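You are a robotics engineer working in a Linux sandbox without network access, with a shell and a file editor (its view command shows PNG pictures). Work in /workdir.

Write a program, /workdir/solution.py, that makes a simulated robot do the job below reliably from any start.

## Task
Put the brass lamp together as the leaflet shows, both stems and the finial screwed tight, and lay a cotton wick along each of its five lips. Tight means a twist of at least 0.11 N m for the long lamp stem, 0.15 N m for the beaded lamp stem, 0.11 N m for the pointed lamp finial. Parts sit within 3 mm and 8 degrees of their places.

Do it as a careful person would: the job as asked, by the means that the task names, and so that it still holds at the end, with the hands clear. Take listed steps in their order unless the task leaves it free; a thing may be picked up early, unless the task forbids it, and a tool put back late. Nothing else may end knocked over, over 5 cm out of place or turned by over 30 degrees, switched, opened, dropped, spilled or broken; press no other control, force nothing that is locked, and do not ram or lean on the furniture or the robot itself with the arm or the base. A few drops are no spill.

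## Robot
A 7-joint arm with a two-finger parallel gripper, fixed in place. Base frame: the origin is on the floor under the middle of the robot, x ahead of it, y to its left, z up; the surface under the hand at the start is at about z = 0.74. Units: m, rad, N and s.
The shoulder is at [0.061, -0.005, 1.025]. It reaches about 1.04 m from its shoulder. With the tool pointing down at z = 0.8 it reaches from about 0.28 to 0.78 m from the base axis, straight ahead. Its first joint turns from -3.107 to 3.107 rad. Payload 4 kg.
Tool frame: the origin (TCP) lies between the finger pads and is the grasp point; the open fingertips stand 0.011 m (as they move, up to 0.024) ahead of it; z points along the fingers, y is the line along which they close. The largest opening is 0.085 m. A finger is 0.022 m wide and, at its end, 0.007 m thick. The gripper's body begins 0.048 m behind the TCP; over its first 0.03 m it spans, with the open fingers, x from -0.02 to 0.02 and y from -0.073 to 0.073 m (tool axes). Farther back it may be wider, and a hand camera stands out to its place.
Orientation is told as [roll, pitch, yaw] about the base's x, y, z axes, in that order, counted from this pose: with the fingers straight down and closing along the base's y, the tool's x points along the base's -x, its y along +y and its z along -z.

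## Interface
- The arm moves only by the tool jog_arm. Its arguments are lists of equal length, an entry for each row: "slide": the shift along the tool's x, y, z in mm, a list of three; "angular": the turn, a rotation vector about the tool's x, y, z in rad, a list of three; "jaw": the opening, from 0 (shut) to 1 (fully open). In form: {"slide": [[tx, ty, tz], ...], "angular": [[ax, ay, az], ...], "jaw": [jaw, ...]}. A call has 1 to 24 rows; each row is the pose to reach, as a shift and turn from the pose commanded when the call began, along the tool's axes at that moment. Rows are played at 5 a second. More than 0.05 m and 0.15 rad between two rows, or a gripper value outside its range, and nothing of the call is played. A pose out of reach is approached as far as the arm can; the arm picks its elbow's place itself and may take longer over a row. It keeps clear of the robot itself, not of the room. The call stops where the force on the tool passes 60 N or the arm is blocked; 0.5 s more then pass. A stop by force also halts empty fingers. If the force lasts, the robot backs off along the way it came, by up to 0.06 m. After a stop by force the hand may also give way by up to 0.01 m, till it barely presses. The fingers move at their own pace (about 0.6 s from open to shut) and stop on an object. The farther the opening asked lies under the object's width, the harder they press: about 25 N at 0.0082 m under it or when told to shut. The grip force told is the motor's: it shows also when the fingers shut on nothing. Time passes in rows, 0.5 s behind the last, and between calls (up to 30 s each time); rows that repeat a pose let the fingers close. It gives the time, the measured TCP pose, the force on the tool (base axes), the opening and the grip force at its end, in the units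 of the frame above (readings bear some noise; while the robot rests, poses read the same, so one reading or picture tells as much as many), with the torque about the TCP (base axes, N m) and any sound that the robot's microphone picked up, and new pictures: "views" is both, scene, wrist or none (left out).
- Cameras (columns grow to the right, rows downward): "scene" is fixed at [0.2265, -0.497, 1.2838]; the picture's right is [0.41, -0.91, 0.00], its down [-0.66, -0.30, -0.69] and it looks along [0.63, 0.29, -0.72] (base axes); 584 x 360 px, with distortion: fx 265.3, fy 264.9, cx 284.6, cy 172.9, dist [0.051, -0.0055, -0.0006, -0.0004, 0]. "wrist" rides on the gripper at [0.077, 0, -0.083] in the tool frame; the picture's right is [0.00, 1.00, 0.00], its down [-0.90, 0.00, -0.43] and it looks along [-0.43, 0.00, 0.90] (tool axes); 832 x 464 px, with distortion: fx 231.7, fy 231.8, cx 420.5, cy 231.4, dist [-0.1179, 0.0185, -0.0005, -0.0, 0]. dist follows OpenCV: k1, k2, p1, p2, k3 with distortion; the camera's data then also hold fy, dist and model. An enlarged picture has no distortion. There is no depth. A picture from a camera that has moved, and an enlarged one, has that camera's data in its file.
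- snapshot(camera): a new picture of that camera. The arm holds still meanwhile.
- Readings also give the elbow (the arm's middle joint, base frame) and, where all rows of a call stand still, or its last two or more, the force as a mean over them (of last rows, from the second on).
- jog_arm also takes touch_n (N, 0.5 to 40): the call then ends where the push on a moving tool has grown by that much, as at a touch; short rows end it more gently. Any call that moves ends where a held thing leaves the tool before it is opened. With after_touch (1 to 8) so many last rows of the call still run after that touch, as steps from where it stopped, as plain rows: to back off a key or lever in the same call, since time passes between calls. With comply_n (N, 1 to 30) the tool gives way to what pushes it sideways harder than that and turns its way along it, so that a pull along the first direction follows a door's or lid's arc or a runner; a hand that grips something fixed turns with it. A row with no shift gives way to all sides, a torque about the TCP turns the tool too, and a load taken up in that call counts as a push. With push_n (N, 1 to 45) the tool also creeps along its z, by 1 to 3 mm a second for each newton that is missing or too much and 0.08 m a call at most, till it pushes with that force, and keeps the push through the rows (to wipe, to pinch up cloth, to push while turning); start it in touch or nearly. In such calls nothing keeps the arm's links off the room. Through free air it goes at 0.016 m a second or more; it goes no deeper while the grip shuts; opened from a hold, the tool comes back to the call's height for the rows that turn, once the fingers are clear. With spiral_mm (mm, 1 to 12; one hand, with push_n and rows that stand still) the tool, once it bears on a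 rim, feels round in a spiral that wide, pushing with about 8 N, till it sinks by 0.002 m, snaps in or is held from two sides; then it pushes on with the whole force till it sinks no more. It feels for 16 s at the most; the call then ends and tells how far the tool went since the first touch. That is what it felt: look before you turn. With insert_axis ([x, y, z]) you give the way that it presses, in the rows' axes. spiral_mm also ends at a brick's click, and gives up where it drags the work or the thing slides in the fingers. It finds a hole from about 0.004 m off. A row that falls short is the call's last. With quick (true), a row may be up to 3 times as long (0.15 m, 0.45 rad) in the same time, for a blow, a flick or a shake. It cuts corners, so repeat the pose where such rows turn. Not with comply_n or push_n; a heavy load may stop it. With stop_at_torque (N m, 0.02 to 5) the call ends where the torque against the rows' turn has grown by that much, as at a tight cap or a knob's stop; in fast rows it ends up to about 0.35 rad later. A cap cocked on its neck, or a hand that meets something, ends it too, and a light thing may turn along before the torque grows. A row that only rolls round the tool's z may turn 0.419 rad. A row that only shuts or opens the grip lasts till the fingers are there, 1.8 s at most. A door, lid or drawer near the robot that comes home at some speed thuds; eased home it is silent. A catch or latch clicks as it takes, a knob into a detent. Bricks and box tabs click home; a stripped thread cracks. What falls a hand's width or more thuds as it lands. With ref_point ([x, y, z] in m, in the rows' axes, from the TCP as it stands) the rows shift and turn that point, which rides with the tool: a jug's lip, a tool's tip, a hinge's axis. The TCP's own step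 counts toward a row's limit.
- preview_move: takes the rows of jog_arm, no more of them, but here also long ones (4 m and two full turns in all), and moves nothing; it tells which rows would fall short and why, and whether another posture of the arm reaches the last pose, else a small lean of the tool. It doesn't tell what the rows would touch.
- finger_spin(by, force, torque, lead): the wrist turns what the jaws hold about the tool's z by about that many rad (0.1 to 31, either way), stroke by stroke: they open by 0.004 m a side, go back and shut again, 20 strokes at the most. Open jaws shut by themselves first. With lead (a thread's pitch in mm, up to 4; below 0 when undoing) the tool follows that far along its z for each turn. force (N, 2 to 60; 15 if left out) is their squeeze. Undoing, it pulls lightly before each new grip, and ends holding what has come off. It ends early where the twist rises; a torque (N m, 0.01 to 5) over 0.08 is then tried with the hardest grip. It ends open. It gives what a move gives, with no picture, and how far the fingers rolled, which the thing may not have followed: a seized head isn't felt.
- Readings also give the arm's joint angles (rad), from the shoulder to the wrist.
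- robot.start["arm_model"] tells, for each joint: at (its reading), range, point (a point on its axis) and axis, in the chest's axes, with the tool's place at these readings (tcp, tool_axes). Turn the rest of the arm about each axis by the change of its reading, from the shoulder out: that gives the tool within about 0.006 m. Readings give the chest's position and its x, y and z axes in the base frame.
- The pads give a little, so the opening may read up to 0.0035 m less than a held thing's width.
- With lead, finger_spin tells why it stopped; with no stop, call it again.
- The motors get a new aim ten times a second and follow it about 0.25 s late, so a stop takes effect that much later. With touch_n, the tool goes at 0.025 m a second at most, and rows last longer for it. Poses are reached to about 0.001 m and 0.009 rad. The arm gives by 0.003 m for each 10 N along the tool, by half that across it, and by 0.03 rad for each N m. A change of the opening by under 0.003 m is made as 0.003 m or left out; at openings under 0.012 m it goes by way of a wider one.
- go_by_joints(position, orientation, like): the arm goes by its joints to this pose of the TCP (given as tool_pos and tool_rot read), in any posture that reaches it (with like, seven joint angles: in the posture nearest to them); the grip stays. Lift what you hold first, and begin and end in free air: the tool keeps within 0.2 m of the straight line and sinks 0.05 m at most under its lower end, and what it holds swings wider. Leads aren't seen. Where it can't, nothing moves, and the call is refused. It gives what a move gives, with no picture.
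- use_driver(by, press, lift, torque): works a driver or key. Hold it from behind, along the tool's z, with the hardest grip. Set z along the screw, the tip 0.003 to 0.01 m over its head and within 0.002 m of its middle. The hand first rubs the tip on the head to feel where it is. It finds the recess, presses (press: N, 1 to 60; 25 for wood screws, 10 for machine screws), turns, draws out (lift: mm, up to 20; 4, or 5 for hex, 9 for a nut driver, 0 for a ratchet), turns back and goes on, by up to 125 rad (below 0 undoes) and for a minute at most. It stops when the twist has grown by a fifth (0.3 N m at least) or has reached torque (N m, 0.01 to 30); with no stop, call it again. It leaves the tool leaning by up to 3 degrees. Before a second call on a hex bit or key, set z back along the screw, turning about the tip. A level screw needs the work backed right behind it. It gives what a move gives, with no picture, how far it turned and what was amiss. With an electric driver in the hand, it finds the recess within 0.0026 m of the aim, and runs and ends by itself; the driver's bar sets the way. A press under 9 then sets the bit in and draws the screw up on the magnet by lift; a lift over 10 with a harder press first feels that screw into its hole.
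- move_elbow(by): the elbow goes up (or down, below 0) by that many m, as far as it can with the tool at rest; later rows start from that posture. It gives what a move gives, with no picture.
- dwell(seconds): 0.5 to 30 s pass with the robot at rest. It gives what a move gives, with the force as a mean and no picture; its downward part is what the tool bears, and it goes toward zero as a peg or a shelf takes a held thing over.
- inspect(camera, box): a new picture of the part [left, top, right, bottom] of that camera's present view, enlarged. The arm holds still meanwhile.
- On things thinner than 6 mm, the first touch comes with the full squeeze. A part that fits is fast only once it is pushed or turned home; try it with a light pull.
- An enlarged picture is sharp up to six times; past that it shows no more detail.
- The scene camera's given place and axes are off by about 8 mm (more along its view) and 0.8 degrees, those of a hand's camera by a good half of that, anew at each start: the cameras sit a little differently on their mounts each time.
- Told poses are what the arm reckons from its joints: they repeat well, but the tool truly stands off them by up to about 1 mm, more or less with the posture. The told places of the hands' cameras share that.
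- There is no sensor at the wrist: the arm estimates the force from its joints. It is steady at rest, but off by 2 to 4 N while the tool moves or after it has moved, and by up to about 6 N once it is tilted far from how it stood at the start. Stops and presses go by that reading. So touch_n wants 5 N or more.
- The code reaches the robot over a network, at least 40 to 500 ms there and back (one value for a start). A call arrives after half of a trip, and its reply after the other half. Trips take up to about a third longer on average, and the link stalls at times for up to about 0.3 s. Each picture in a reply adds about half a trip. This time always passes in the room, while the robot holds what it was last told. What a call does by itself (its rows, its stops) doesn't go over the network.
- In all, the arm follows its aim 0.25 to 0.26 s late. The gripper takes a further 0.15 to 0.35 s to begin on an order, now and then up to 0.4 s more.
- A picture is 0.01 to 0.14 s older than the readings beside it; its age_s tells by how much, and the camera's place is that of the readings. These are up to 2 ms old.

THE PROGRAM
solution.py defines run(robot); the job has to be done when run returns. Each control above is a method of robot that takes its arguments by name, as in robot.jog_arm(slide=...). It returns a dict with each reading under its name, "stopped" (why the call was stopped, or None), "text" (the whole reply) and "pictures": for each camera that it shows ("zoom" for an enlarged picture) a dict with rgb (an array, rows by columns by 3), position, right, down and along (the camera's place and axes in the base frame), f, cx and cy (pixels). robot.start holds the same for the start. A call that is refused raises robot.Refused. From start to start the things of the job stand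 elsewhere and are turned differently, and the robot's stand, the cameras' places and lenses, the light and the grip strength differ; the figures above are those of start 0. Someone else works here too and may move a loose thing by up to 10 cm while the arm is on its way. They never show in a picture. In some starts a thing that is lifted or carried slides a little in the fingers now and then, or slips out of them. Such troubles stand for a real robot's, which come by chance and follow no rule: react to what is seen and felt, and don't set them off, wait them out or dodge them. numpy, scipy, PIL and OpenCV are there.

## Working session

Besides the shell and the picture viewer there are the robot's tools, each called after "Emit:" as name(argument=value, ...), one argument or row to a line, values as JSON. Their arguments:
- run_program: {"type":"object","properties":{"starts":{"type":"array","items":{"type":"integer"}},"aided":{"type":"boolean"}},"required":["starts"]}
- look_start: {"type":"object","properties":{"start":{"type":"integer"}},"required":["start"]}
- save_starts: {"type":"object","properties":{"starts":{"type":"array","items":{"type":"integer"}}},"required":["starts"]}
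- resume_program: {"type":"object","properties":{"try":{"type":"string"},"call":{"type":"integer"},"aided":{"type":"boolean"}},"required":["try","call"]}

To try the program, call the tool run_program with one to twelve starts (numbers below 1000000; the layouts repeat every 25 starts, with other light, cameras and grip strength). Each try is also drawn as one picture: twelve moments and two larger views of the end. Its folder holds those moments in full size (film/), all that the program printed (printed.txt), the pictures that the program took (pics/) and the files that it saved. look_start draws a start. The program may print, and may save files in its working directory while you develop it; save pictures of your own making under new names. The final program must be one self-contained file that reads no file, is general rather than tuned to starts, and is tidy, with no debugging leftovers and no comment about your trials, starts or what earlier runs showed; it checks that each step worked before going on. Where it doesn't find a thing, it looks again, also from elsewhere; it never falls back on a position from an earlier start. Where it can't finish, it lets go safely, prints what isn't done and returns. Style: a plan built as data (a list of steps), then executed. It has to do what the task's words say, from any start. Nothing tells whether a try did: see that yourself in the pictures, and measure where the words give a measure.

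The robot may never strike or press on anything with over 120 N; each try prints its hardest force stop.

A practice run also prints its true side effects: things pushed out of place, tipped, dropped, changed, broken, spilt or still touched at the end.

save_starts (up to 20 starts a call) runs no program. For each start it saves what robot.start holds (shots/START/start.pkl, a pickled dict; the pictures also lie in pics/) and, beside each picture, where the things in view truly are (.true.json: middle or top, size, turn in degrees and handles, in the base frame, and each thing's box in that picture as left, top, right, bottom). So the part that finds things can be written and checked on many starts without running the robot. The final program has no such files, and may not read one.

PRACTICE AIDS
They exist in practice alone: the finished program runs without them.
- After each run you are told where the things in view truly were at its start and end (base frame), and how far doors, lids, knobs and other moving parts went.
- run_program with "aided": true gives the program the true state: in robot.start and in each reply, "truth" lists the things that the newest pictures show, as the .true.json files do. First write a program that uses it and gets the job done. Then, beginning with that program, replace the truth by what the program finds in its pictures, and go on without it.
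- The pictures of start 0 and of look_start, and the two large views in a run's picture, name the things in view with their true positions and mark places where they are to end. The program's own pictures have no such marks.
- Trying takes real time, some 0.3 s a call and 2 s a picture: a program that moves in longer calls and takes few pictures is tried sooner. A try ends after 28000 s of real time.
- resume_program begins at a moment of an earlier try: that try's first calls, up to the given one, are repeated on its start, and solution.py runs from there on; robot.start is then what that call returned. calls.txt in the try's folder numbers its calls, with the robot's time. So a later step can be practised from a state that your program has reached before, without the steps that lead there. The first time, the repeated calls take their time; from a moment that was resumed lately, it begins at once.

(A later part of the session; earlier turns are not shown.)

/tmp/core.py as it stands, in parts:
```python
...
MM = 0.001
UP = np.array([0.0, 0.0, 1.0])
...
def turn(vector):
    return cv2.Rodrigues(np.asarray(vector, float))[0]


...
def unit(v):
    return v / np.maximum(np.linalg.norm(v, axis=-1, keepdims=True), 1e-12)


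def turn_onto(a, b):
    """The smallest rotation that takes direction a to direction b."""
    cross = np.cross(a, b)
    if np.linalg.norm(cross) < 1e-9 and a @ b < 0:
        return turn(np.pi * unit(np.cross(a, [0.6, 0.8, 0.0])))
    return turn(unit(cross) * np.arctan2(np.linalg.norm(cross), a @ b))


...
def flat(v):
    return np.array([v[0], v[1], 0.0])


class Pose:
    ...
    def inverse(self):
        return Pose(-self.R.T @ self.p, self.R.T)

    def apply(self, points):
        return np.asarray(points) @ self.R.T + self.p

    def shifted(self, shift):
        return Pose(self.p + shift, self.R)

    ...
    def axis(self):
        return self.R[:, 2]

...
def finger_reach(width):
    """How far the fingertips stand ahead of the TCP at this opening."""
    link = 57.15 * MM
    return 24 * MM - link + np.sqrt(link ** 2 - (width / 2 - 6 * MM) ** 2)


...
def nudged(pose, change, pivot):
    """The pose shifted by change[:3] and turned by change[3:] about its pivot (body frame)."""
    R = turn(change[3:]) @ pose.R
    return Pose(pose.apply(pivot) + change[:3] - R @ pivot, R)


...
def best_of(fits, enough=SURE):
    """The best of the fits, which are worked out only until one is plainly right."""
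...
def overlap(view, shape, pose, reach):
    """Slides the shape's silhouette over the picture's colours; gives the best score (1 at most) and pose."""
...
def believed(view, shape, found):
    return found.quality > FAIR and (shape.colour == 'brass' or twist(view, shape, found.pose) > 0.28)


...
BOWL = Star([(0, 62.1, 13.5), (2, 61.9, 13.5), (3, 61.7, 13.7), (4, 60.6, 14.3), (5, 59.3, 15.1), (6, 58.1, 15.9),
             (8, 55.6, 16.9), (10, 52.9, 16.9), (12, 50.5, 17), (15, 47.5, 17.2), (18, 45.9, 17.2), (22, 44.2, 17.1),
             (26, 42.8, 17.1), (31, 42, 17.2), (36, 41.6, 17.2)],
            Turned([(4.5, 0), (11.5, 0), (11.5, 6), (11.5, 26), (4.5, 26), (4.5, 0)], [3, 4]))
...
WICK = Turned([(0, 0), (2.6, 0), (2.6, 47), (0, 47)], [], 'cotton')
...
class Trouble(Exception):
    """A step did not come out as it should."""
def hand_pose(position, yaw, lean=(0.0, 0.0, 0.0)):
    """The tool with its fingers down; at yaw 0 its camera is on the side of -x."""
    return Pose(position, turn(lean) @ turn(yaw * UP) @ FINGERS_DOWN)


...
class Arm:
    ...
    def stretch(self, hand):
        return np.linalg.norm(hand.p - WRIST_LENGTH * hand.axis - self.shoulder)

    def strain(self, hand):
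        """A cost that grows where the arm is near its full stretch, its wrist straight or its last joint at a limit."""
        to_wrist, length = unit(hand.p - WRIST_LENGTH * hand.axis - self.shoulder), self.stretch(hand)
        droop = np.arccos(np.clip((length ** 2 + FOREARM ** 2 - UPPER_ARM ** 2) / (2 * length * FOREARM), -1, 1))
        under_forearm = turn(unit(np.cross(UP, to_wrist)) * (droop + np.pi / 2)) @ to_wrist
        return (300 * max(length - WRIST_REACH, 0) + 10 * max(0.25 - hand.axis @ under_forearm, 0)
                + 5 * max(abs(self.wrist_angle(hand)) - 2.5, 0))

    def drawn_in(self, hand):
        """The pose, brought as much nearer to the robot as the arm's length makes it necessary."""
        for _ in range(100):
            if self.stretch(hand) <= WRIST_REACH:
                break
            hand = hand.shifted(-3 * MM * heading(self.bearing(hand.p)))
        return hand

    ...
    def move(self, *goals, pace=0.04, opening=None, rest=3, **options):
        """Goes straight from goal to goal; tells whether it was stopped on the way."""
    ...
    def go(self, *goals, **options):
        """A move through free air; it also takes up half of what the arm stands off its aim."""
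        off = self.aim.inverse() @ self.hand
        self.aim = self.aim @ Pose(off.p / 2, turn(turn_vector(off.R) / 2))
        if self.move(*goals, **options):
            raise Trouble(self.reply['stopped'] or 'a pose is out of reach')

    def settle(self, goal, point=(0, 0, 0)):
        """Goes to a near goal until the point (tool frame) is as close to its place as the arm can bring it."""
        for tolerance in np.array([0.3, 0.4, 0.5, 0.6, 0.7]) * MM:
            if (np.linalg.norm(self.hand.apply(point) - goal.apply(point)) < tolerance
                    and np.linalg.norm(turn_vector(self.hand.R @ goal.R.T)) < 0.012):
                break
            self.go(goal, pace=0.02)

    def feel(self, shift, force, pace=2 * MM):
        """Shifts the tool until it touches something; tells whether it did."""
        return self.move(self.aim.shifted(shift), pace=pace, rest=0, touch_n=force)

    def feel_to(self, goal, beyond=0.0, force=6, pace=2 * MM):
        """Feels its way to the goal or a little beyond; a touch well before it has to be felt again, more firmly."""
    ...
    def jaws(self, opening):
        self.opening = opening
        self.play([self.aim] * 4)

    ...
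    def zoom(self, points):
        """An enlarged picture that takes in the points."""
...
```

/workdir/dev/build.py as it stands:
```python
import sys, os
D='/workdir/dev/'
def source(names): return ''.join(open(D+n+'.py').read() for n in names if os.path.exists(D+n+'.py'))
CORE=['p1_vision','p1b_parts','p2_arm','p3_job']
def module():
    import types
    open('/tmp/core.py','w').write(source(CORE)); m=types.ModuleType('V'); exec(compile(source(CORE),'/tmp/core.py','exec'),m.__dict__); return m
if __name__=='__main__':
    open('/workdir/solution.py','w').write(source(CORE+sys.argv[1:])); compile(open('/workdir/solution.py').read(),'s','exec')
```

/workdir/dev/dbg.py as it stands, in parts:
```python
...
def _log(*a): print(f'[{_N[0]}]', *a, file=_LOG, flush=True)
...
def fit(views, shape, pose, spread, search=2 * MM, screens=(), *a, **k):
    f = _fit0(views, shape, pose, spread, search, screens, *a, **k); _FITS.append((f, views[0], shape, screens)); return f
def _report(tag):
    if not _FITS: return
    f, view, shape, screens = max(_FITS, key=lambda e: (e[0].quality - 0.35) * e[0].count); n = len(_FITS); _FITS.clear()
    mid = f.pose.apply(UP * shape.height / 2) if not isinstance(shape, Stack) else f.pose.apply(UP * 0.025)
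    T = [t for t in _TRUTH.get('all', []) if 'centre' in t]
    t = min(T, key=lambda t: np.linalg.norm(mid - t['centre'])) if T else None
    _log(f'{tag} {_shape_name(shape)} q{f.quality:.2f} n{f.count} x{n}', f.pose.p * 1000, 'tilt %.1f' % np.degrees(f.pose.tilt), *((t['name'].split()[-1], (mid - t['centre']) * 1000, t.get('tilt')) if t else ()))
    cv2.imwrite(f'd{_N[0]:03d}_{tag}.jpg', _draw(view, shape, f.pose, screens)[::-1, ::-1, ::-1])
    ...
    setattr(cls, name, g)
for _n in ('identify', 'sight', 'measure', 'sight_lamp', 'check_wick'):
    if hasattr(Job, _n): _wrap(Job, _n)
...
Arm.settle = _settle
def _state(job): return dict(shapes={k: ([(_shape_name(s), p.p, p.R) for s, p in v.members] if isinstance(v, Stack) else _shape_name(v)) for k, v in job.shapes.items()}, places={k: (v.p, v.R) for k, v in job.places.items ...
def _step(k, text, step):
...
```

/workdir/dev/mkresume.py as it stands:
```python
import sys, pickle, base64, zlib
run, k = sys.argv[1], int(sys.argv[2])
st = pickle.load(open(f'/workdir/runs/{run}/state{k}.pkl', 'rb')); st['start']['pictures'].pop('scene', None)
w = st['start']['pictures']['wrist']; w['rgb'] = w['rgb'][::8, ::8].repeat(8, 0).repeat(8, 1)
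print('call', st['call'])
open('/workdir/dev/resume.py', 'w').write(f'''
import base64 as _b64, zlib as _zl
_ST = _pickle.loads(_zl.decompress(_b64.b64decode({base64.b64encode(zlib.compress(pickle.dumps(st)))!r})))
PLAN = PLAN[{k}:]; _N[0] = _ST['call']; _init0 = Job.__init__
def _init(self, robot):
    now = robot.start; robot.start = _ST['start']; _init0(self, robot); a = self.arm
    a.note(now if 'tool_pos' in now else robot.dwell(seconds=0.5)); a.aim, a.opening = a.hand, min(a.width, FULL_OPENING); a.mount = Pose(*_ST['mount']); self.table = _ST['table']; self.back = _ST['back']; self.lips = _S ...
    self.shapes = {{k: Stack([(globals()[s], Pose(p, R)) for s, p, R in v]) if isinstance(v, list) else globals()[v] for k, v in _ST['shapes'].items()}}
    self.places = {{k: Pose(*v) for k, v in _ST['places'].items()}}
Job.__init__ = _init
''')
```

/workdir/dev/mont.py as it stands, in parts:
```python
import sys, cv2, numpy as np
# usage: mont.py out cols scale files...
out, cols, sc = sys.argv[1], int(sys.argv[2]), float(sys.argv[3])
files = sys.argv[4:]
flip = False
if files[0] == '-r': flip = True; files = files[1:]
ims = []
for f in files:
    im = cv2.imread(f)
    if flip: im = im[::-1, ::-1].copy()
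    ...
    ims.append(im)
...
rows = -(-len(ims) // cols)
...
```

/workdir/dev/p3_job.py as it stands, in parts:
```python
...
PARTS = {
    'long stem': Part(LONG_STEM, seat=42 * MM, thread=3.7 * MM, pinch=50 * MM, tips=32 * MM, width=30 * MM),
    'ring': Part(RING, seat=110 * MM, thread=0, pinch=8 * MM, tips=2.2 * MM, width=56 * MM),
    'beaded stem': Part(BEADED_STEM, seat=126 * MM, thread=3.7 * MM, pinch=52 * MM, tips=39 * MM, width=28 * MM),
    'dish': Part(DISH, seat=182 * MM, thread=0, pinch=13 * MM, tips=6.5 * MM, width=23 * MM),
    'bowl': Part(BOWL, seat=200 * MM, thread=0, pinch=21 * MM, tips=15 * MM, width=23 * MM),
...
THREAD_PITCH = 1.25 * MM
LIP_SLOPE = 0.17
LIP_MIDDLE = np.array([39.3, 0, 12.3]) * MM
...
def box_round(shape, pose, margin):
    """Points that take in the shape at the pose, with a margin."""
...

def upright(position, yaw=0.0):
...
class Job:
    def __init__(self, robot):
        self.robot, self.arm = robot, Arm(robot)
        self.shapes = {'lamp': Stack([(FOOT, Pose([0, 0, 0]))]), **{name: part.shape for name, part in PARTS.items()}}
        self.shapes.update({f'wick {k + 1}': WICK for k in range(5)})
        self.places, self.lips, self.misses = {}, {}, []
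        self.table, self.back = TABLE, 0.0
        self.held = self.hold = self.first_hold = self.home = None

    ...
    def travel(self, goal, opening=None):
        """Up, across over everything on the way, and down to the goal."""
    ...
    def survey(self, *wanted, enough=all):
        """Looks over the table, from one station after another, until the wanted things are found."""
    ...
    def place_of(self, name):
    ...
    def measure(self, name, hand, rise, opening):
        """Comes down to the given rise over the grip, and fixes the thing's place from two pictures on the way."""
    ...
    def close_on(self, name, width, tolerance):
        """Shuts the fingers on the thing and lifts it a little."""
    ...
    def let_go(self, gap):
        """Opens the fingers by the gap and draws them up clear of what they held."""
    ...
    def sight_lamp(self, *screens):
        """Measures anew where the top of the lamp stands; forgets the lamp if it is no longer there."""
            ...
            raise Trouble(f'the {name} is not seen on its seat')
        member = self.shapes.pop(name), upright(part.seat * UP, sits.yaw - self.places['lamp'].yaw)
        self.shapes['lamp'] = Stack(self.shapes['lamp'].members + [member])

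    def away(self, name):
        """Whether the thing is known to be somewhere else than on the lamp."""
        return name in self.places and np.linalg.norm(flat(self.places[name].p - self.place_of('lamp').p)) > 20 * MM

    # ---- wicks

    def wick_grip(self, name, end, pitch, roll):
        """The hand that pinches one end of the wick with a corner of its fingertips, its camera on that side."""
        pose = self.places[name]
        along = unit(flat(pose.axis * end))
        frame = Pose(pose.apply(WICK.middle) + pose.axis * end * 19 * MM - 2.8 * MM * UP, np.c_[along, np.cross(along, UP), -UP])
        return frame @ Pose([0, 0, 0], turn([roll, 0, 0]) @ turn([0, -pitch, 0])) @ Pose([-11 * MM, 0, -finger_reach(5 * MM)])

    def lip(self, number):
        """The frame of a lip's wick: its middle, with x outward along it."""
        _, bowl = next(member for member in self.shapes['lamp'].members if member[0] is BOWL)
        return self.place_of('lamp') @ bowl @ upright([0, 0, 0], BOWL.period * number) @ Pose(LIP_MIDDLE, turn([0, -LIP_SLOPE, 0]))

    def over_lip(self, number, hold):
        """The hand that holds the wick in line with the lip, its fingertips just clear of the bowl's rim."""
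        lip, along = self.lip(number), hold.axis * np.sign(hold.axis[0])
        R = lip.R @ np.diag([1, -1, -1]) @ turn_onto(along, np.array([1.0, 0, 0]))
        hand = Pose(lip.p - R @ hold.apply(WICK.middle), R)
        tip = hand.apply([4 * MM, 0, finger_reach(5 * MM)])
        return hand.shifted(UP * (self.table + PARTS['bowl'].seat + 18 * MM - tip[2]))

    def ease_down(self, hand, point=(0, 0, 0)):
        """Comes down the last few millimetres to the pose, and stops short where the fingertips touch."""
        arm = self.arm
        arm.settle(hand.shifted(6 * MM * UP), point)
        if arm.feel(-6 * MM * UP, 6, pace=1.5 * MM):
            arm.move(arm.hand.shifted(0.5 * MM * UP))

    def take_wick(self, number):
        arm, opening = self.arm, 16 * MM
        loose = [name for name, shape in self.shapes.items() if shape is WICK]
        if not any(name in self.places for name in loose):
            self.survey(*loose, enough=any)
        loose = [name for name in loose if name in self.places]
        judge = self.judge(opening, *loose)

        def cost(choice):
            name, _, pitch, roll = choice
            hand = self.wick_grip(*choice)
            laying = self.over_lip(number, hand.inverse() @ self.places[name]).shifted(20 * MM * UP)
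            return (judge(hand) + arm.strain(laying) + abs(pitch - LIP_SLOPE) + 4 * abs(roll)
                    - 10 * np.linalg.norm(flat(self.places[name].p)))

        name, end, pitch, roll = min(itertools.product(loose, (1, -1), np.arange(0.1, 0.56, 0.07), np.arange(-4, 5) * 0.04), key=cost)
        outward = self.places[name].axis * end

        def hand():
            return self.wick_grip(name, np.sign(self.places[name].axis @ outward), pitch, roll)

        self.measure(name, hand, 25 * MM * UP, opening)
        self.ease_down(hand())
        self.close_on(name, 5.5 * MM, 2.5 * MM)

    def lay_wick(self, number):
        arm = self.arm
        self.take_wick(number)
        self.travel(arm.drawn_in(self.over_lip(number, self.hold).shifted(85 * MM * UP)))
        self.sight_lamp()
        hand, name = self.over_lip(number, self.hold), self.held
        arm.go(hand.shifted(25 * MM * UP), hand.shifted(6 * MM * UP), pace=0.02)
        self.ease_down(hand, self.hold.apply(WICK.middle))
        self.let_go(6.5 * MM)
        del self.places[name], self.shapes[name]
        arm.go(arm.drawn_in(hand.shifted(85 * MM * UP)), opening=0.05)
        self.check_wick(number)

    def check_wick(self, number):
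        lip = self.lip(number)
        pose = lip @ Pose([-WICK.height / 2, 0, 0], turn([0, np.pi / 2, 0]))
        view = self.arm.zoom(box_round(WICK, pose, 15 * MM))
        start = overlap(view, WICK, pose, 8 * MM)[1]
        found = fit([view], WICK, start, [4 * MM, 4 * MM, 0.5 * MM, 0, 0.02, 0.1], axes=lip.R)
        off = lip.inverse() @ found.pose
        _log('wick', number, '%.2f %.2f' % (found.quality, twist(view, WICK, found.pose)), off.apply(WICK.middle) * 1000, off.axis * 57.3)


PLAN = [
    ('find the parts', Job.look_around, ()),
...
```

```bash
cd /workdir; sed -n '/lip 4 t/,$p' runs/024_start8/dbg.txt | sed -E 's/ +/ /g' | cut -c1-170 | head -60; ls runs/024_start8/film | tail -4;  python3 dev/mont.py /tmp/a.png 2 0.8 runs/024_start8/d31[0-9]*jpg runs/024_start8/d33[0-9]*jpg runs/024_start8/d341*jpg runs/024_start8/d7[01]*jpg
```

```text
[299] ===== 11 lay a wick along lip 4 t 914.1 cpu 23
[301] sight WICK q0.84 n73 x1 [ 745.86 -376.64 761.2 ] tilt 90.1 wick [-1.14 -0.15 1.15] 0
[303] sight WICK q0.79 n73 x1 [ 746.07 -376.43 760.85] tilt 90.2 wick [-0.88 0.07 0.76] 0
[303] measure WICK q0.88 n146 x1 [ 746.14 -376.95 760.45] tilt 90.2 wick [-0.81 -0.45 0.36] 0
[306] jaws 0.0 -> 5.3 [ 742.5 -341.4 784.1]
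[307] INHAND cotton wick [-7.86 0.9 25.16] tilt 2 by [0. 0. 0.] z 813 dt 0.0
[310] sight_lamp LAMP7 q0.72 n403 x1 [650.08 -56.58 739.37] tilt 0.0 foot [ 0.08 -0.57 -0.63] 0
[311] SLID cotton wick [-9. -0.39 23.59] tilt 34 by [-1.14 -1.29 -1.56] z 990 dt 9.4
[316] SLID cotton wick [-10.04 -0.89 30.35] tilt 130 by [-1.04 -0.5 6.76] z 982 dt 19.0
[316] jog_arm STOP stopped in row 3: the held thing left the tool; the commanded pose is {'t': 948.3, 'tool_pos': [0.6984, -0.0621, 0.9825], 'wrist_force': [0.2, -0.6, 2.
[316] TROUBLE lay a wick along lip 4 stopped in row 3: the held thing left the tool; the commanded pose is now the measured one
[317] jaws 0.0 -> 0.0 [698.4 -62.1 982.7]
[318] ===== 11 lay a wick along lip 4 t 952.6 cpu 23
[321] sight WICK q0.92 n73 x1 [ 563.13 -375.88 757.86] tilt 88.5 wick [ 0.04 0.61 -1.54] 0
[323] sight WICK q0.85 n73 x1 [ 562.4 -375.64 758.28] tilt 89.0 wick [-0.6 0.86 -1.33] 0
[323] measure WICK q0.90 n146 x1 [ 562.39 -376.96 760.27] tilt 90.1 wick [-0.58 -0.46 0.21] 0
[327] jaws 0.0 -> 5.6 [ 562.5 -366.1 783.2]
[328] INHAND cotton wick [-9.13 -1.25 24.66] tilt 5 by [0. 0. 0.] z 813 dt 0.0
[331] sight_lamp LAMP7 q0.68 n407 x1 [650.05 -56.27 739.32] tilt 0.0 foot [ 0.06 -0.26 -0.68] 0
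[332] SLID cotton wick [-8.89 -1.15 18.77] tilt 35 by [ 0.24 0.1 -5.89] z 988 dt 8.9
[336] jog_arm STOP stopped in row 6: the force on the tool changed by as much as was aske {'t': 989.2, 'tool_pos': [0.6973, -0.0623, 0.987], 'wrist_force': [0.3, -0.8, 2.
[338] jaws 11.8 -> 12.1 [697.8 -61.7 987.4]
[341] wick 4 0.43 0.73 [-1.38 -0.89 0.2 ] [57.09 4.91 -0.06]
[341] check_wick WICK q0.43 n73 x1 [664.48 -60.79 947.72] tilt 80.4 wick [ 0.64 -1.46 -0.34] 94
[341] ===== 12 lay a wick along lip 5 t 996.7 cpu 24
[346] identify WICK q0.56 n73 x4 [330.07 749.86 762.15] tilt 90.9 tray [-296.44 564.07 15.79] 0
[351] identify WICK q0.32 n73 x4 [736.54 155.67 757.67] tilt 90.1 foot [110.04 211.6 -7.36] 0
[361] identify WICK q0.37 n73 x4 [593.17 -45.45 757.17] tilt 90.3 foot [-45.13 30.93 -7.95] 0
[374] identify WICK q0.52 n73 x4 [ 616.57 -100.26 762.9 ] tilt 91.5 foot [-45.26 -23.96 -2.7 ] 0
[380] TROUBLE lay a wick along lip 5 not found: wick 5
[381] ===== 12 lay a wick along lip 5 t 1046.2 cpu 26
[393] identify WICK q0.34 n73 x4 [545.47 390.57 753.42] tilt 91.5 foot [-98.37 469.24 -12.21] 0
[400] identify WICK q0.38 n73 x4 [592.77 -48.9 752.64] tilt 89.2 foot [-45.63 27.54 -12.04] 0
[413] identify WICK q0.52 n73 x4 [ 616. -100. 761.14] tilt 89.5 foot [-45.77 -23.67 -3.67] 0
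[421] TROUBLE lay a wick along lip 5 not found: wick 5
[422] ===== 12 lay a wick along lip 5 t 1097.0 cpu 29
[452] identify WICK q0.52 n73 x4 [ 616.65 -102.16 754.86] tilt 91.5 foot [-45.11 -25.83 -10.76] 0
[460] TROUBLE lay a wick along lip 5 not found: wick 5
[461] ===== 12 lay a wick along lip 5 t 1146.7 cpu 31
[477] identify WICK q0.40 n73 x4 [593.08 -49.08 753.23] tilt 90.5 foot [-45.54 27.48 -11.99] 0
[490] identify WICK q0.50 n73 x4 [ 617.43 -102.8 755.41] tilt 92.0 foot [-44.37 -26.49 -10.39] 0
[498] identify WICK q0.58 n43 x4 [-117.48 483.88 761.48] tilt 90.1 napkin [-780.66 76.93 7.45] None
[498] TROUBLE lay a wick along lip 5 not found: wick 5
[499] ===== 12 lay a wick along lip 5 t 1196.1 cpu 33
[504] identify WICK q0.51 n73 x4 [320.88 750.48 762.37] tilt 91.5 tray [-305.64 564.94 15.75] 0
[510] identify WICK q0.27 n73 x4 [550.18 399.81 756.86] tilt 89.1 foot [-93.97 478.56 -7.77] 0
[517] identify WICK q0.39 n73 x4 [593.04 -42.72 760.95] tilt 90.4 foot [-45.15 33.59 -4.23] 0
[524] identify WICK q0.41 n73 x4 [-379.98 -36.94 753.31] tilt 88.8 wick [-1015.53 54.74 -197.2 ] 11
[528] identify WICK q0.53 n73 x4 [ 616.07 -101.44 756.04] tilt 88.0 foot [-45.58 -25.05 -8.14] 0
[538] identify WICK q0.50 n73 x4 [-210.08 294.29 758.27] tilt 91.9 napkin [-829.59 -124.81 3.5 ] None
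[539] TROUBLE lay a wick along lip 5 not found: wick 5
[540] ===== 12 lay a wick along lip 5 t 1247.3 cpu 36
[557] identify WICK q0.39 n73 x4 [593.17 -45.61 757.64] tilt 91.0 foot [-45.17 30.79 -7.78] 0
[570] identify WICK q0.52 n73 x4 [615.73 -99.63 760.43] tilt 88.5 foot [-46.02 -23.29 -3.95] 0
[580] TROUBLE lay a wick along lip 5 not found: wick 5
[581] ===== 12 lay a wick along lip 5 t 1298.5 cpu 38
[590] identify WICK q0.53 n73 x4 [ 86.31 -763.24 762.04] tilt 90.3 board [-568.72 -464.74 12.93] 0
[592] identify WICK q0.29 n73 x4 [549.88 398.44 756.16] tilt 88.2 foot [-94.21 477.18 -8.1 ] 0
[598] identify WICK q0.39 n73 x4 [592.9 -48.49 752.97] tilt 89.8 foot [-45.3 27.83 -11.96] 0
[613] identify WICK q0.52 n73 x4 [ 616.31 -101.24 757.09] tilt 89.2 foot [-45.46 -24.91 -7.6 ] 0
08_758s.png
09_941s.png
10_1289s.png
11_1474s.png
```

View /tmp/a.png

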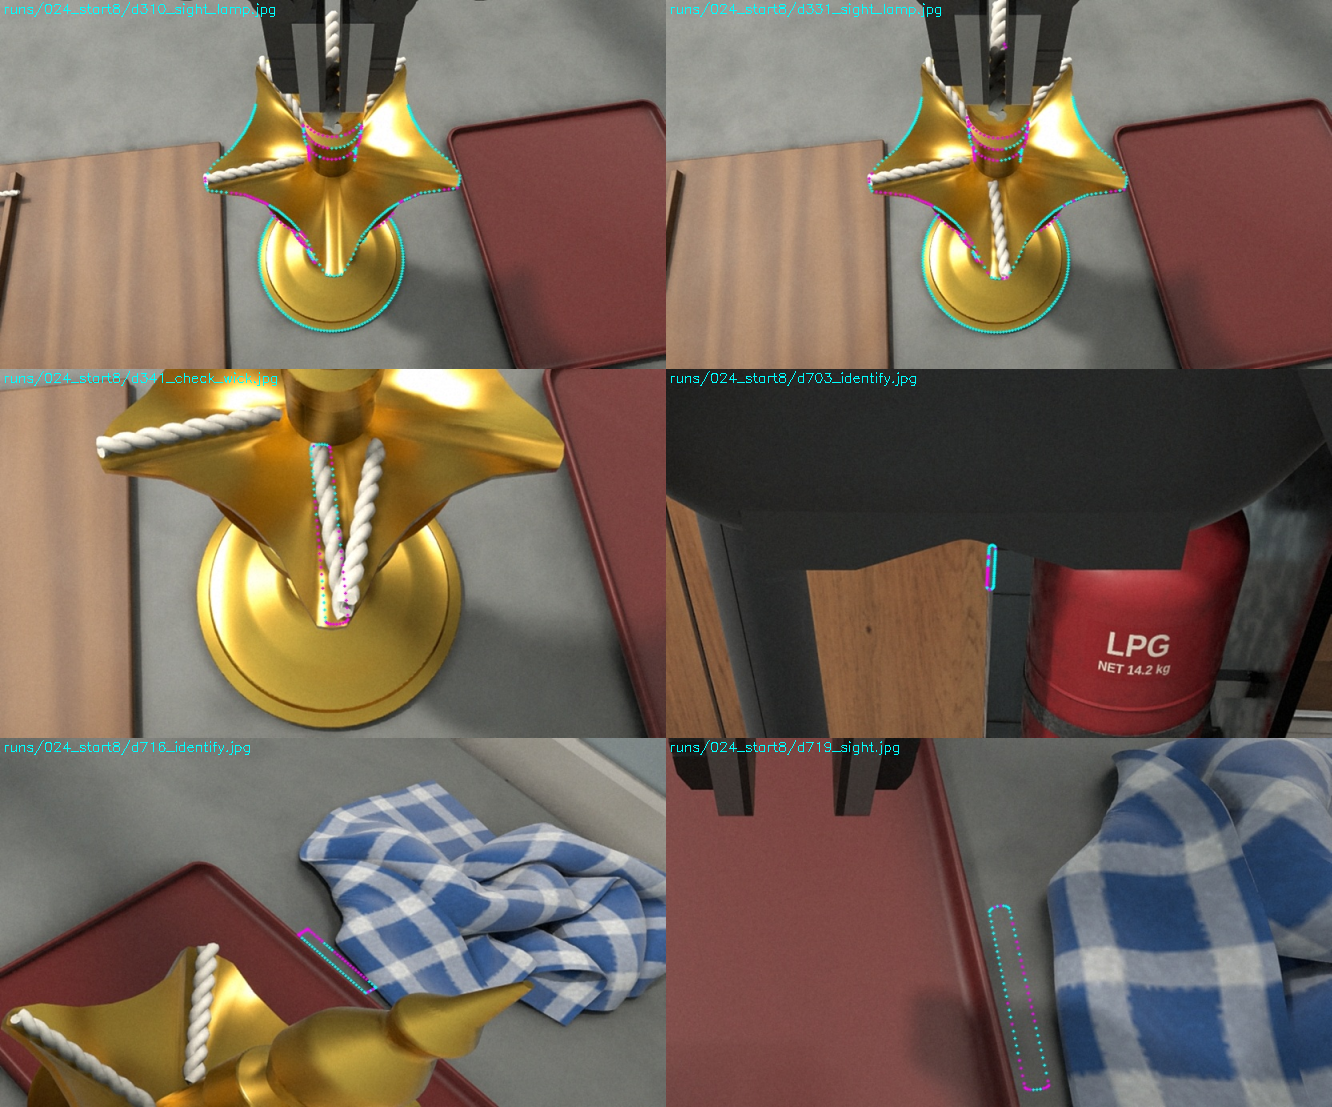

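```bash
cd /workdir; grep -h "SLID" runs/02[1-4]*/dbg.txt | grep -v cotton | sed -E 's/ +/ /g' | cut -c1-140; cp dev/p3_job.py dev/p3_job_v2.py; python3 - <<'E'
s=open('/workdir/dev/p3_job.py').read()
a=s.index('    # ---- wicks'); b=s.index('PLAN = [')
new='''    # ---- wicks

    def wicks(self):
        """The names of the wicks that are not yet laid."""
        return [name for name, shape in self.shapes.items() if shape is WICK and name not in self.laid]

    def wick_grip(self, name, end, pitch, roll):
        """The hand that pinches the wick, its camera on the side of that end; a fingertip corner dips between the rails."""
        pose = self.places[name]
        along, middle = pose.axis * end, pose.apply(WICK.middle)
        across = unit(np.cross(along, UP))
        on_rails = abs(middle[2] - self.table - RACK_HEIGHT) < 3 * MM and abs(along[2]) < 0.1
        corner = [7.5 * MM, 0, 2.5 * MM + on_rails * min(17 * pitch, 3) * MM]
        return (Pose(middle, np.c_[along, across, np.cross(along, across)]) @ Pose(corner, turn([roll, 0, 0]) @ turn([0, -pitch, 0]))
                @ Pose([-11 * MM, 0, -finger_reach(5 * MM)]))

    def lip(self, number):
        """The frame of a lip's wick: its middle, with x outward along it."""
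        _, bowl = next(member for member in self.shapes['lamp'].members if member[0] is BOWL)
        return self.place_of('lamp') @ bowl @ upright([0, 0, 0], BOWL.period * number) @ Pose(LIP_MIDDLE, turn([0, -LIP_SLOPE, 0]))

    def over_lip(self, number, hold):
        """The hand that holds the wick in line with the lip, its fingertips just clear of the bowl's rim."""
        lip, along = self.lip(number), hold.axis * np.sign(hold.axis[0])
        R = lip.R @ np.diag([1, -1, -1]) @ turn_onto(along, np.array([1.0, 0, 0]))
        hand = Pose(lip.p - R @ hold.apply(WICK.middle), R)
        tip = hand.apply([11 * MM, 0, finger_reach(5 * MM)])
        return hand.shifted(UP * (self.table + PARTS['bowl'].seat + 18 * MM - tip[2]))

    def ease_down(self, hand, point=(0, 0, 0)):
        """Comes down the last few millimetres to the pose, and stops short where the fingertips touch."""
        arm = self.arm
        arm.settle(hand.shifted(7 * MM * UP), point)
        if arm.feel(-7 * MM * UP, 6, pace=1.5 * MM):
            arm.move(arm.hand.shifted(0.5 * MM * UP))

    def take_wick(self, number):
        arm, opening = self.arm, 16 * MM
        if not any(name in self.places for name in self.wicks()):
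            self.survey(*self.wicks(), enough=any)
        loose = [name for name in self.wicks() if name in self.places]
        judge = self.judge(opening, *loose)

        def cost(choice):
            name, _, pitch, roll = choice
            hand = self.wick_grip(*choice)
            laying = self.over_lip(number, hand.inverse() @ self.places[name]).shifted(20 * MM * UP)
            return (judge(hand) + arm.strain(laying) + abs(pitch - LIP_SLOPE) + 4 * abs(roll)
                    - 10 * np.linalg.norm(flat(self.places[name].p)))

        name, end, pitch, roll = min(itertools.product(loose, (1, -1), np.arange(0.1, 0.56, 0.07), np.arange(-4, 5) * 0.04), key=cost)
        outward = self.places[name].axis * end

        def hand():
            return self.wick_grip(name, np.sign(self.places[name].axis @ outward), pitch, roll)

        self.measure(name, hand, 28 * MM * UP, opening)
        self.ease_down(hand())
        self.close_on(name, 5.5 * MM, 2.5 * MM)

    def put_in_lip(self, number):
        """Brings the held wick in from the side, clear of the finial, and lets it go just over the lip."""
        arm, hand, name = self.arm, self.over_lip(number, self.hold), self.held
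        outward = unit(flat(self.lip(number).R[:, 0]))
        aside = min((side * 50 * MM * np.cross(UP, outward) for side in (1, -1)), key=lambda shift: arm.stretch(hand.shifted(shift)))
        self.travel(arm.drawn_in(hand.shifted(aside + 85 * MM * UP)))
        self.sight_lamp()
        hand = self.over_lip(number, self.hold)
        near = hand.shifted(6 * MM * outward + 18 * MM * UP)
        arm.go(arm.drawn_in(near.shifted(aside + 10 * MM * UP)), near, hand.shifted(7 * MM * UP), pace=0.02)
        self.ease_down(hand, self.hold.apply(WICK.middle))
        self.let_go(6.5 * MM)
        del self.places[name]
        arm.go(near, opening=0.06)

    def in_lip(self, number):
        """Looks at the lip; gives the pose of the wick that lies along it, in the lip's frame, or None."""
        arm, lip = self.arm, self.lip(number)
        self.travel(arm.drawn_in(hand_pose(lip.p + 115 * MM * UP, lip.yaw + np.pi)), 0.06)
        self.sight_lamp()
        lip = self.lip(number)
        pose = lip @ Pose([-WICK.height / 2, 0, 0], turn([0, np.pi / 2, 0]))
        view = arm.zoom(box_round(WICK, pose, 15 * MM))
        starts = (overlap(view, WICK, nudged(pose, np.r_[0, 0, 0, swing * UP], WICK.middle), 10 * MM)[1] for swing in (0, 0.12, -0.12))
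        found = best_of(fit([view], WICK, start, [4 * MM, 4 * MM, 0.5 * MM, 0, 0.02, 0.1], axes=lip.R) for start in starts)
        return lip.inverse() @ found.pose if believed(view, WICK, found) else None

    def draw_along(self, number, shift):
        """Lays the shut fingertips lightly on the wick's outer end and draws it along its lip."""
        arm, lip = self.arm, self.lip(number)
        along = lip.R[:, 0]
        tips = lip.apply([20 * MM, 0, WICK.radius]) - 11 * MM * unit(flat(along))
        hand = hand_pose(tips + finger_reach(0) * UP, lip.yaw + np.pi)
        arm.go(hand.shifted(20 * MM * UP), pace=0.02)
        arm.go(hand.shifted(6 * MM * UP), opening=0, pace=0.01)
        arm.settle(hand.shifted(5 * MM * UP))
        arm.feel_to(hand, beyond=2 * MM, pace=1 * MM)
        arm.move(arm.aim.shifted(shift * along), pace=1 * MM)
        arm.go(arm.aim.shifted(15 * MM * UP), pace=0.01)
        arm.jaws(0.06)

    def lay_wick(self, number):
        """Lays a wick along the lip, unless one lies there already, and sees that it is in its place."""
        lies = None if all(name in self.places for name in self.wicks()) else self.in_lip(number)
        if lies is None:
            self.take_wick(number)
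            self.put_in_lip(number)
            lies = self.in_lip(number)
        if lies is None:
            raise Trouble('the wick is not seen in the lip')
        name = next(name for name in self.wicks() if name not in self.places)
        self.places[name], self.laid[name] = self.lip(number) @ lies, number


'''
s=s[:a]+new+s[b:]
s=s.replace("self.places, self.lips, self.misses = {}, {}, []","self.places, self.laid, self.misses = {}, {}, []")
s=s.replace("LIP_SLOPE = 0.17","RACK_HEIGHT = 21 * MM\nLIP_SLOPE = 0.17")
open('/workdir/dev/p3_job.py','w').write(s)
d=open('/workdir/dev/dbg.py').read()
d=d.replace("lips=job.lips","laid=job.laid").replace("'sight_lamp', 'check_wick')","'sight_lamp')")
d+='''_in0 = Job.in_lip
def _true_off(job, number):
    lip = job.lip(number); T = _TRUTH.get('all', [])
    foot = [t for t in T if t['name'] == 'star oil bowl']; W = [np.array(t['centre']) for t in T if t['name'] == 'cotton wick']
    if not W: return None
    w = min(W, key=lambda w: np.linalg.norm(w - lip.p)); return lip.inverse().apply(w) * 1000
def _in(self, number):
    r = _in0(self, number); _report('in_lip')
    _log('wick', number, *((r.apply(WICK.middle) * 1000, r.axis * 57.3) if r is not None else ('NONE',)), 'true', _true_off(self, number)); return r
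Job.in_lip = _in
'''
open('/workdir/dev/dbg.py','w').write(d)
E
cat dev/mkresume.py | cut -c1-260 | tail -12
```

```text
[88] SLID lamp ring [ 149.43 -273.85 165.54] tilt 0 hand [515.9 129.1 920.3] t 256.1
[94] SLID lamp ring [ 149.19 -272.2 167.7 ] tilt 0 hand [516.7 129.4 920.3] t 262.9
[49] SLID long lamp stem [-1.09 0.38 40.9 ] tilt 1 hand [559.9 43.7 868.9] t 92.3
[218] SLID round drip dish [-1.1 -0.3 26.3] tilt 1 hand [ 634. 56.2 1012.3] t 589.1
[221] SLID round drip dish [ 1.15 -5.17 60.69] tilt 0 hand [ 580.9 -125.7 817.7] t 594.9
[305] SLID star oil bowl [ 0.38 -4.78 25.09] tilt 0 hand [ 634.6 55.3 1016.1] t 751.5
[94] SLID lamp ring [-0.03 0.02 16.1 ] tilt 0 by [ 0.29 -0.12 2.5 ] z 920 dt 2.0
print('call', st['call'])
open('/workdir/dev/resume.py', 'w').write(f'''
import base64 as _b64, zlib as _zl
_ST = _pickle.loads(_zl.decompress(_b64.b64decode({base64.b64encode(zlib.compress(pickle.dumps(st)))!r})))
PLAN = PLAN[{k}:]; _N[0] = _ST['call']; _init0 = Job.__init__
def _init(self, robot):
    now = robot.start; robot.start = _ST['start']; _init0(self, robot); a = self.arm
    a.note(now if 'tool_pos' in now else robot.dwell(seconds=0.5)); a.aim, a.opening = a.hand, min(a.width, FULL_OPENING); a.mount = Pose(*_ST['mount']); self.table = _ST['table']; self.back = _ST['back']; self.lips = _ST['lips']
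    self.shapes = {{k: Stack([(globals()[s], Pose(p, R)) for s, p, R in v]) if isinstance(v, list) else globals()[v] for k, v in _ST['shapes'].items()}}
    self.places = {{k: Pose(*v) for k, v in _ST['places'].items()}}
Job.__init__ = _init
''')
```

```bash
cd /workdir; sed -i "s/self.lips = _ST\['lips'\]/self.laid = _ST.get('laid', {{}})/" dev/mkresume.py; cat > dev/dragtest.py <<'E'
_lay0 = Job.lay_wick
def _drag(job, number):
    _lay0(job, number)
    off = job.in_lip(number).apply(WICK.middle)[0]
    for target in (3.5 * MM, -3.5 * MM, 0):
        _log('DRAG', '%.1f' % ((target - off) * 1000)); job.draw_along(number, target - off); _log('   force', job.arm.force)
        r = job.in_lip(number)
        if r is None: break
        off = r.apply(WICK.middle)[0]
PLAN = [(t, _step(8 + k, t, _drag), a) for k, (t, s, a) in enumerate(PLAN)]
ATTEMPTS = 3
E
python3 dev/mkresume.py 024_start8 8; python3 dev/build.py dbg resume dragtest
```

```text
call 220
```

Emit:
resume_program(
  try="024_start8",
  call=220,
  aided=true,
)

```text
start 8: the program ran to its end; ended at 1356 s after 300 calls; force stops 0; side effects: none; picture: runs/026_start8/film.png
truly, at the start (base frame, m): lamp foot middle [0.65, -0.056, 0.765], turned -97.0 degrees; lamp ring middle [0.588, 0.238, 0.752], turned 93.0 degrees; round drip dish middle [0.54, -0.25, 0.757], turned 32.0 degrees; star oil bowl middle [0.715, -0.225, 0.761], turned -90.0 degrees; cotton wick middle [0.609, -0.353, 0.76], turned -90.0 degrees; long lamp stem middle [0.713, 0.134, 0.79], turned 93.0 degrees; beaded lamp stem middle [0.708, 0.244, 0.798], turned 93.0 degrees; pointed lamp finial middle [0.593, 0.128, 0.777], turned 93.0 degrees
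truly, at the end (base frame, m): lamp foot middle [0.65, -0.056, 0.765], turned -97.0 degrees; lamp ring middle [0.651, -0.056, 0.858], turned 42.0 degrees; round drip dish middle [0.65, -0.056, 0.931], turned 67.0 degrees; star oil bowl middle [0.653, -0.052, 0.953], turned -24.0 degrees; cotton wick middle [0.689, -0.061, 0.952], turned 175.0 degrees; cotton wick middle [0.623, -0.032, 0.952], turned 138.0 degrees; cotton wick middle [0.66, -0.091, 0.951], turned -77.0 degrees; cotton wick middle [0.619, -0.074, 0.951], turned 31.0 degrees; cotton wick middle [0.665, -0.021, 0.952], turned -114.0 degrees; long lamp stem middle [0.65, -0.056, 0.828], turned 133.0 degrees; beaded lamp stem middle [0.65, -0.056, 0.92], turned 43.0 degrees; pointed lamp finial middle [0.65, -0.056, 0.999], turned -139.0 degrees; lamp leaflet middle [0.915, -0.05, 0.873], turned -90.0 degrees; lamp stem tray middle [0.65, 0.186, 0.746], turned -87.0 degrees; wick board middle [0.655, -0.275, 0.749], turned -90.0 degrees
0 troubles;
```

```bash
cd /workdir; grep -E "DRAG|\] wick [0-9]|TROUBLE|SLID|STOP|force" runs/026_start8/dbg.txt | sed -E "s/ +/ /g; s/stopped in row/row/; s/: the force on the tool changed by as much as was aske//; s/'t': [0-9.]+, //; s/'width.*//" | cut -c1-130
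```

```text
[223] wick 2 NONE true [ 109.3 237.22 -213.26]
[257] wick 2 [-0.21 -0.23 -0.12] [57.3 -0.14 0.65] true [-0.63 -0.54 0.42]
[260] wick 2 [-0.2 -0.28 -0.12] [57.3 -0.14 0.67] true [-0.64 -0.52 0.42]
[260] DRAG 3.7
[264] jog_arm STOP row 9 {'tool_pos': [0.6094, -0.08, 0.9821], 'wrist_force': [0.9, -0.3, 6.0], 
[267] force [0.07 0.94 0.08]
[270] wick 2 [-0.73 -0.55 -0.11] [57.29 0.54 0.61] true [-0.73 -0.33 0.43]
[270] DRAG -2.8
[280] force [ 0.57 0.05 -1.34]
[283] wick 2 [-0.8 -0.5 -0.01] [57.29 0.6 0.57] true [-0.66 -0.52 0.42]
[283] DRAG 0.8
[291] force [-1.57 -3.03 0.92]
[294] wick 2 [-0.99 -0.44 -0.1 ] [57.29 0.48 0.61] true [-0.38 -0.5 0.37]
[316] wick 3 [-0.77 1.18 -0.06] [57.29 0.75 0.94] true [-0.99 1.78 0.48]
[319] wick 3 [-0.73 1.1 0.04] [57.29 0.7 0.94] true [-0.81 1.52 0.45]
[319] DRAG 4.2
[327] force [-0.33 -1.12 0.5 ]
[330] wick 3 [-0.76 1.01 -0.06] [57.28 0.98 0.96] true [-1.08 1.89 0.49]
[330] DRAG -2.7
[338] force [ 0.78 -0.39 -0.9 ]
[341] wick 3 [-1.91 1.07 0.15] [57.29 0.82 0.91] true [-1.7 1.74 0.6 ]
[341] DRAG 1.9
[348] force [ 2.37 -0.65 -0.3 ]
[351] wick 3 [-2.16 1.13 0.23] [57.27 1.37 1.01] true [-2.91 2.05 0.81]
[362] SLID cotton wick [ 1.63 1.22 21.21] tilt 18 by [ 0.63 2.2 -0.19] z 1066 dt 7.4
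[372] wick 1 [-1.14 0.93 0.13] [57.29 -0.56 0.97] true [-1.17 0.49 0.51]
[375] wick 1 [-1.19 0.87 0.04] [57.29 -0.64 0.94] true [-1.18 0.52 0.51]
[375] DRAG 4.7
[382] force [ 1.44 -1.35 -0.66]
[385] wick 1 [-1.33 0.92 0.04] [57.29 -0.46 0.96] true [-1.36 0.44 0.54]
[385] DRAG -2.2
[392] force [ 0.09 -1.93 1.15]
[395] wick 1 [-0.83 0.76 0.1 ] [57.3 -0.47 0.47] true [-1.41 0.5 0.55]
[395] DRAG 0.8
[402] force [-0.3 -0.76 1.83]
[405] wick 1 [-1.8 0.75 0.13] [57.29 -0.59 1. ] true [-2.1 -0.3 0.67]
[426] wick 4 [ 0.29 -0.7 -0.22] [57.3 -0.01 0.58] true [ 1.1 -0.78 0.12]
[429] wick 4 [ 0.28 -0.68 -0.12] [57.3 -0.03 0.55] true [ 1.08 -0.77 0.12]
[429] DRAG 3.2
[436] force [ 0.63 -3.54 -0.47]
[439] wick 4 [ 0.14 -0.93 -0.21] [57.3 0.43 0.53] true [ 0.81 -0.5 0.17]
[439] DRAG -3.6
[448] force [ 0.44 0.73 -0.46]
[451] wick 4 [ 0.09 -0.98 -0.12] [57.3 0.43 0.53] true [ 1.07 -0.77 0.12]
[451] DRAG -0.1
[459] force [ 0.71 -0.78 -0.87]
[462] wick 4 [ 0.06 -0.99 -0.12] [57.3 0.41 0.56] true [ 1.1 -0.47 0.12]
[485] wick 0 [-0.25 0.68 0.03] [57.3 -0.44 0.49] true [1.02 0.46 0.13]
[488] wick 0 [-0.29 0.61 -0.08] [57.3 -0.17 0.51] true [1.02 0.41 0.13]
[488] DRAG 3.8
[495] force [-0.85 -1.3 -0.6 ]
[498] wick 0 [-0.6 0.59 -0.07] [57.3 -0.46 0.47] true [0.81 0.54 0.17]
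[498] DRAG -2.9
[507] force [-0.14 -3.37 1.35]
[510] wick 0 [-1.24 0.64 0.01] [57.3 -0.23 0.61] true [-0.32 0.77 0.36]
[510] DRAG 1.2
[517] force [-1.16 -3.36 -0.49]
[520] wick 0 [-1.12 0.71 0.15] [57.29 -1.02 0.42] true [-0.29 0.74 0.36]
```

```bash
cd /workdir; tail -2 runs/026_start8/calls.txt; ls runs/026_start8/state*; cat > dev/repick.py <<'E'
def _repick(job, number, at, lean):
    arm = job.arm; r = job.in_lip(number); lip = job.lip(number); out = unit(flat(lip.R[:, 0]))
    R = turn(lean * np.cross(UP, out)) @ hand_pose([0, 0, 0], lip.yaw + np.pi).R
    m = (lip @ r).apply(WICK.middle) + lip.R[:, 0] * at      # lowest corner goes to the axis here
    hand = Pose(m - R @ np.array([np.sign(lean + 1e-9) * 11 * MM, 0, finger_reach(5 * MM)]), R)
    _log('REPICK', number, at, lean, 'stretch %.3f' % arm.stretch(hand))
    arm.go(hand.shifted(40 * MM * UP), pace=0.02); arm.go(hand.shifted(15 * MM * UP), opening=9 * MM, pace=0.01); arm.settle(hand.shifted(12 * MM * UP))
    t = arm.feel(-17 * MM * UP, 7, pace=1.5 * MM); _log('   REPICK touched', t, 'corner over axis %.1f' % ((arm.hand.p - hand.p)[2] * 1000), arm.force)
    arm.move(arm.hand.shifted(0.3 * MM * UP)); arm.jaws(0); arm.go(arm.hand.shifted(6 * MM * UP), pace=0.003); _log('   REPICK width %.1f' % (arm.width * 1000))
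    job.robot.inspect(camera='wrist', box=[300, 100, 540, 300]); _log('   REPICK true', _true_off(job, number))
    arm.move(arm.aim.shifted(-5 * MM * UP), pace=0.003); arm.jaws(12 * MM); arm.go(hand.shifted(25 * MM * UP), pace=0.01); arm.jaws(0.06); job.in_lip(number)
PLAN = [(f'r{k}', _step(20 + k, 'r', _repick), a) for k, a in enumerate([(2, 7.5 * MM, 0.0), (3, 0, 0.3), (2, -8 * MM, 0.6), (3, 30 * MM, 0.3), (1, 18 * MM, -0.01), (2, 34 * MM, 0.5), (0, -14 * MM, -0.15)])]
ATTEMPTS = 1
E
python3 dev/mkresume.py 026_start8 13; python3 dev/build.py dbg resume repick
```

```text
519 1354.7 s inspect
520 1355.3 s inspect
runs/026_start8/state10.pkl
runs/026_start8/state11.pkl
runs/026_start8/state12.pkl
runs/026_start8/state13.pkl
runs/026_start8/state8.pkl
runs/026_start8/state9.pkl
call 520
```

Emit:
resume_program(
  try="026_start8",
  call=520,
  aided=true,
)

```text
start 8: the program ran to its end; ended at 1551 s after 89 calls; force stops 1, the hardest at 60 N; side effects: none; picture: runs/027_start8/film.png
truly, at the start (base frame, m): lamp foot middle [0.65, -0.056, 0.765], turned -97.0 degrees; lamp ring middle [0.588, 0.238, 0.752], turned 93.0 degrees; round drip dish middle [0.54, -0.25, 0.757], turned 32.0 degrees; star oil bowl middle [0.715, -0.225, 0.761], turned -90.0 degrees; cotton wick middle [0.609, -0.353, 0.76], turned -90.0 degrees; long lamp stem middle [0.713, 0.134, 0.79], turned 93.0 degrees; beaded lamp stem middle [0.708, 0.244, 0.798], turned 93.0 degrees; pointed lamp finial middle [0.593, 0.128, 0.777], turned 93.0 degrees
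truly, at the end (base frame, m): lamp foot middle [0.65, -0.056, 0.765], turned -97.0 degrees; lamp ring middle [0.651, -0.056, 0.858], turned 42.0 degrees; round drip dish middle [0.65, -0.056, 0.931], turned 68.0 degrees; star oil bowl middle [0.653, -0.052, 0.953], turned -24.0 degrees; cotton wick middle [0.625, -0.033, 0.951], turned 142.0 degrees; cotton wick middle [0.619, -0.074, 0.951], turned 33.0 degrees; cotton wick middle [0.664, -0.023, 0.951], turned -113.0 degrees; long lamp stem middle [0.65, -0.056, 0.828], turned 133.0 degrees; beaded lamp stem middle [0.65, -0.056, 0.92], turned 43.0 degrees; pointed lamp finial middle [0.65, -0.056, 0.999], turned -138.0 degrees; lamp stem tray middle [0.65, 0.186, 0.746], turned -87.0 degrees; lamp leaflet middle [0.915, -0.05, 0.873], turned -90.0 degrees; wick board middle [0.655, -0.275, 0.749], turned -90.0 degrees
2 troubles; Not done: r4; r5; r6
```

```bash
cd /workdir; grep -E "REPICK|\] wick [0-9]|TROUBLE|SLID" runs/027_start8/dbg.txt | sed -E "s/ +/ /g" | cut -c1-130
```

```text
[524] wick 2 [-3.04 -0.68 0.25] [57.29 0.48 0.93] true [-2.99 -0.54 -0.2 ]
[524] REPICK 2 0.0075 0.0 stretch 0.628
[528] REPICK touched True corner over axis 2.4 [ 0.2 -0.5 1.1]
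[531] REPICK width 0.0
[532] REPICK true [-3.48 -1.41 -0.11]
[539] wick 2 [-2.82 -0.71 0.25] [57.28 1.27 0.97] true [-3.44 -1.48 -0.12]
[542] wick 3 [-1.94 1.24 0.31] [57.26 2.23 0.4 ] true [-3.3 1.03 -0.14]
[542] REPICK 3 0 0.3 stretch 0.692
[546] REPICK touched True corner over axis 1.4 [ 0.3 -2. 1.7]
[549] REPICK width 0.0
[550] REPICK true [-3.7 -0.93 -0.07]
[557] wick 3 [-2.88 -1.18 0.21] [57.15 4.06 0.62] true [-3.65 -1.24 -0.08]
[560] wick 2 [-3.24 -0.37 0.46] [57.23 2.62 0.92] true [-4. -0.33 -0.02]
[560] REPICK 2 -0.008 0.6 stretch 0.490
[568] REPICK touched True corner over axis 15.1 [-2.7 -3. 2.1]
[571] REPICK width 0.0
[572] REPICK true [-4. -0.33 -0.02]
[579] wick 2 [-3.36 -0.36 0.46] [57.23 2.66 0.89] true [-3.96 -0.51 -0.03]
[582] wick 3 [-3.17 -0.85 0.5 ] [57.29 1.05 0.54] true [-3.59 -0.17 -0.09]
[582] REPICK 3 0.03 0.3 stretch 0.706
[586] REPICK touched False corner over axis -4.6 [ 0.7 -2.2 0.5]
[589] REPICK width 0.0
[590] REPICK true [-3.8 -1.14 -0.06]
[597] wick 3 [-3.17 -1.39 0.48] [57.29 -0.4 0.67] true [-3.86 -0.87 -0.05]
[601] wick 1 [-4.81 1.54 0.75] [57.28 1.47 0.03] true [-4.34 0.51 0.04]
[601] REPICK 1 0.018000000000000002 -0.01 stretch 0.609
[605] REPICK touched True corner over axis 1.1 [ 0. -3.6 0.1]
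[608] TROUBLE r stopped in row 3: the held thing left the tool; the commanded pose is now the measured one
```

```bash
cd /workdir; cat > dev/creep.py <<'E'
def _creep(job):
    for n in (2, 3): job.lay_wick(n)
    for k in range(5):
        for _ in range(4): job.robot.dwell(seconds=30)
        _log('CREEP t', job.arm.reply['t']); job.in_lip(2); job.in_lip(3)
    for n in (1, 4, 0): job.lay_wick(n)
    for n in range(5): job.in_lip(n)
PLAN = [('c', _step(20, 'c', _creep), ())]
ATTEMPTS = 1
E
python3 dev/mkresume.py 024_start8 8; python3 dev/build.py dbg resume creep
```

```text
call 220
```

Emit:
resume_program(
  try="024_start8",
  call=220,
  aided=true,
)

```text
start 8: the program ran to its end; ended at 1776 s after 196 calls; force stops 0; side effects: none; picture: runs/028_start8/film.png
truly, at the start (base frame, m): lamp foot middle [0.65, -0.056, 0.765], turned -97.0 degrees; lamp ring middle [0.588, 0.238, 0.752], turned 93.0 degrees; round drip dish middle [0.54, -0.25, 0.757], turned 32.0 degrees; star oil bowl middle [0.715, -0.225, 0.761], turned -90.0 degrees; cotton wick middle [0.609, -0.353, 0.76], turned -90.0 degrees; long lamp stem middle [0.713, 0.134, 0.79], turned 93.0 degrees; beaded lamp stem middle [0.708, 0.244, 0.798], turned 93.0 degrees; pointed lamp finial middle [0.593, 0.128, 0.777], turned 93.0 degrees
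truly, at the end (base frame, m): lamp foot middle [0.65, -0.056, 0.765], turned -97.0 degrees; lamp ring middle [0.651, -0.056, 0.858], turned 42.0 degrees; round drip dish middle [0.65, -0.056, 0.931], turned 67.0 degrees; star oil bowl middle [0.653, -0.052, 0.953], turned -24.0 degrees; cotton wick middle [0.666, -0.02, 0.952], turned 66.0 degrees; cotton wick middle [0.622, -0.03, 0.952], turned 138.0 degrees; cotton wick middle [0.66, -0.094, 0.952], turned -78.0 degrees; cotton wick middle [0.617, -0.075, 0.952], turned 30.0 degrees; cotton wick middle [0.69, -0.062, 0.952], turned 174.0 degrees; long lamp stem middle [0.65, -0.056, 0.828], turned 133.0 degrees; beaded lamp stem middle [0.65, -0.056, 0.92], turned 43.0 degrees; pointed lamp finial middle [0.65, -0.056, 0.999], turned -139.0 degrees; lamp leaflet middle [0.915, -0.05, 0.873], turned -90.0 degrees; wick board middle [0.655, -0.275, 0.749], turned -90.0 degrees; lamp stem tray middle [0.65, 0.186, 0.746], turned -87.0 degrees
0 troubles;
```

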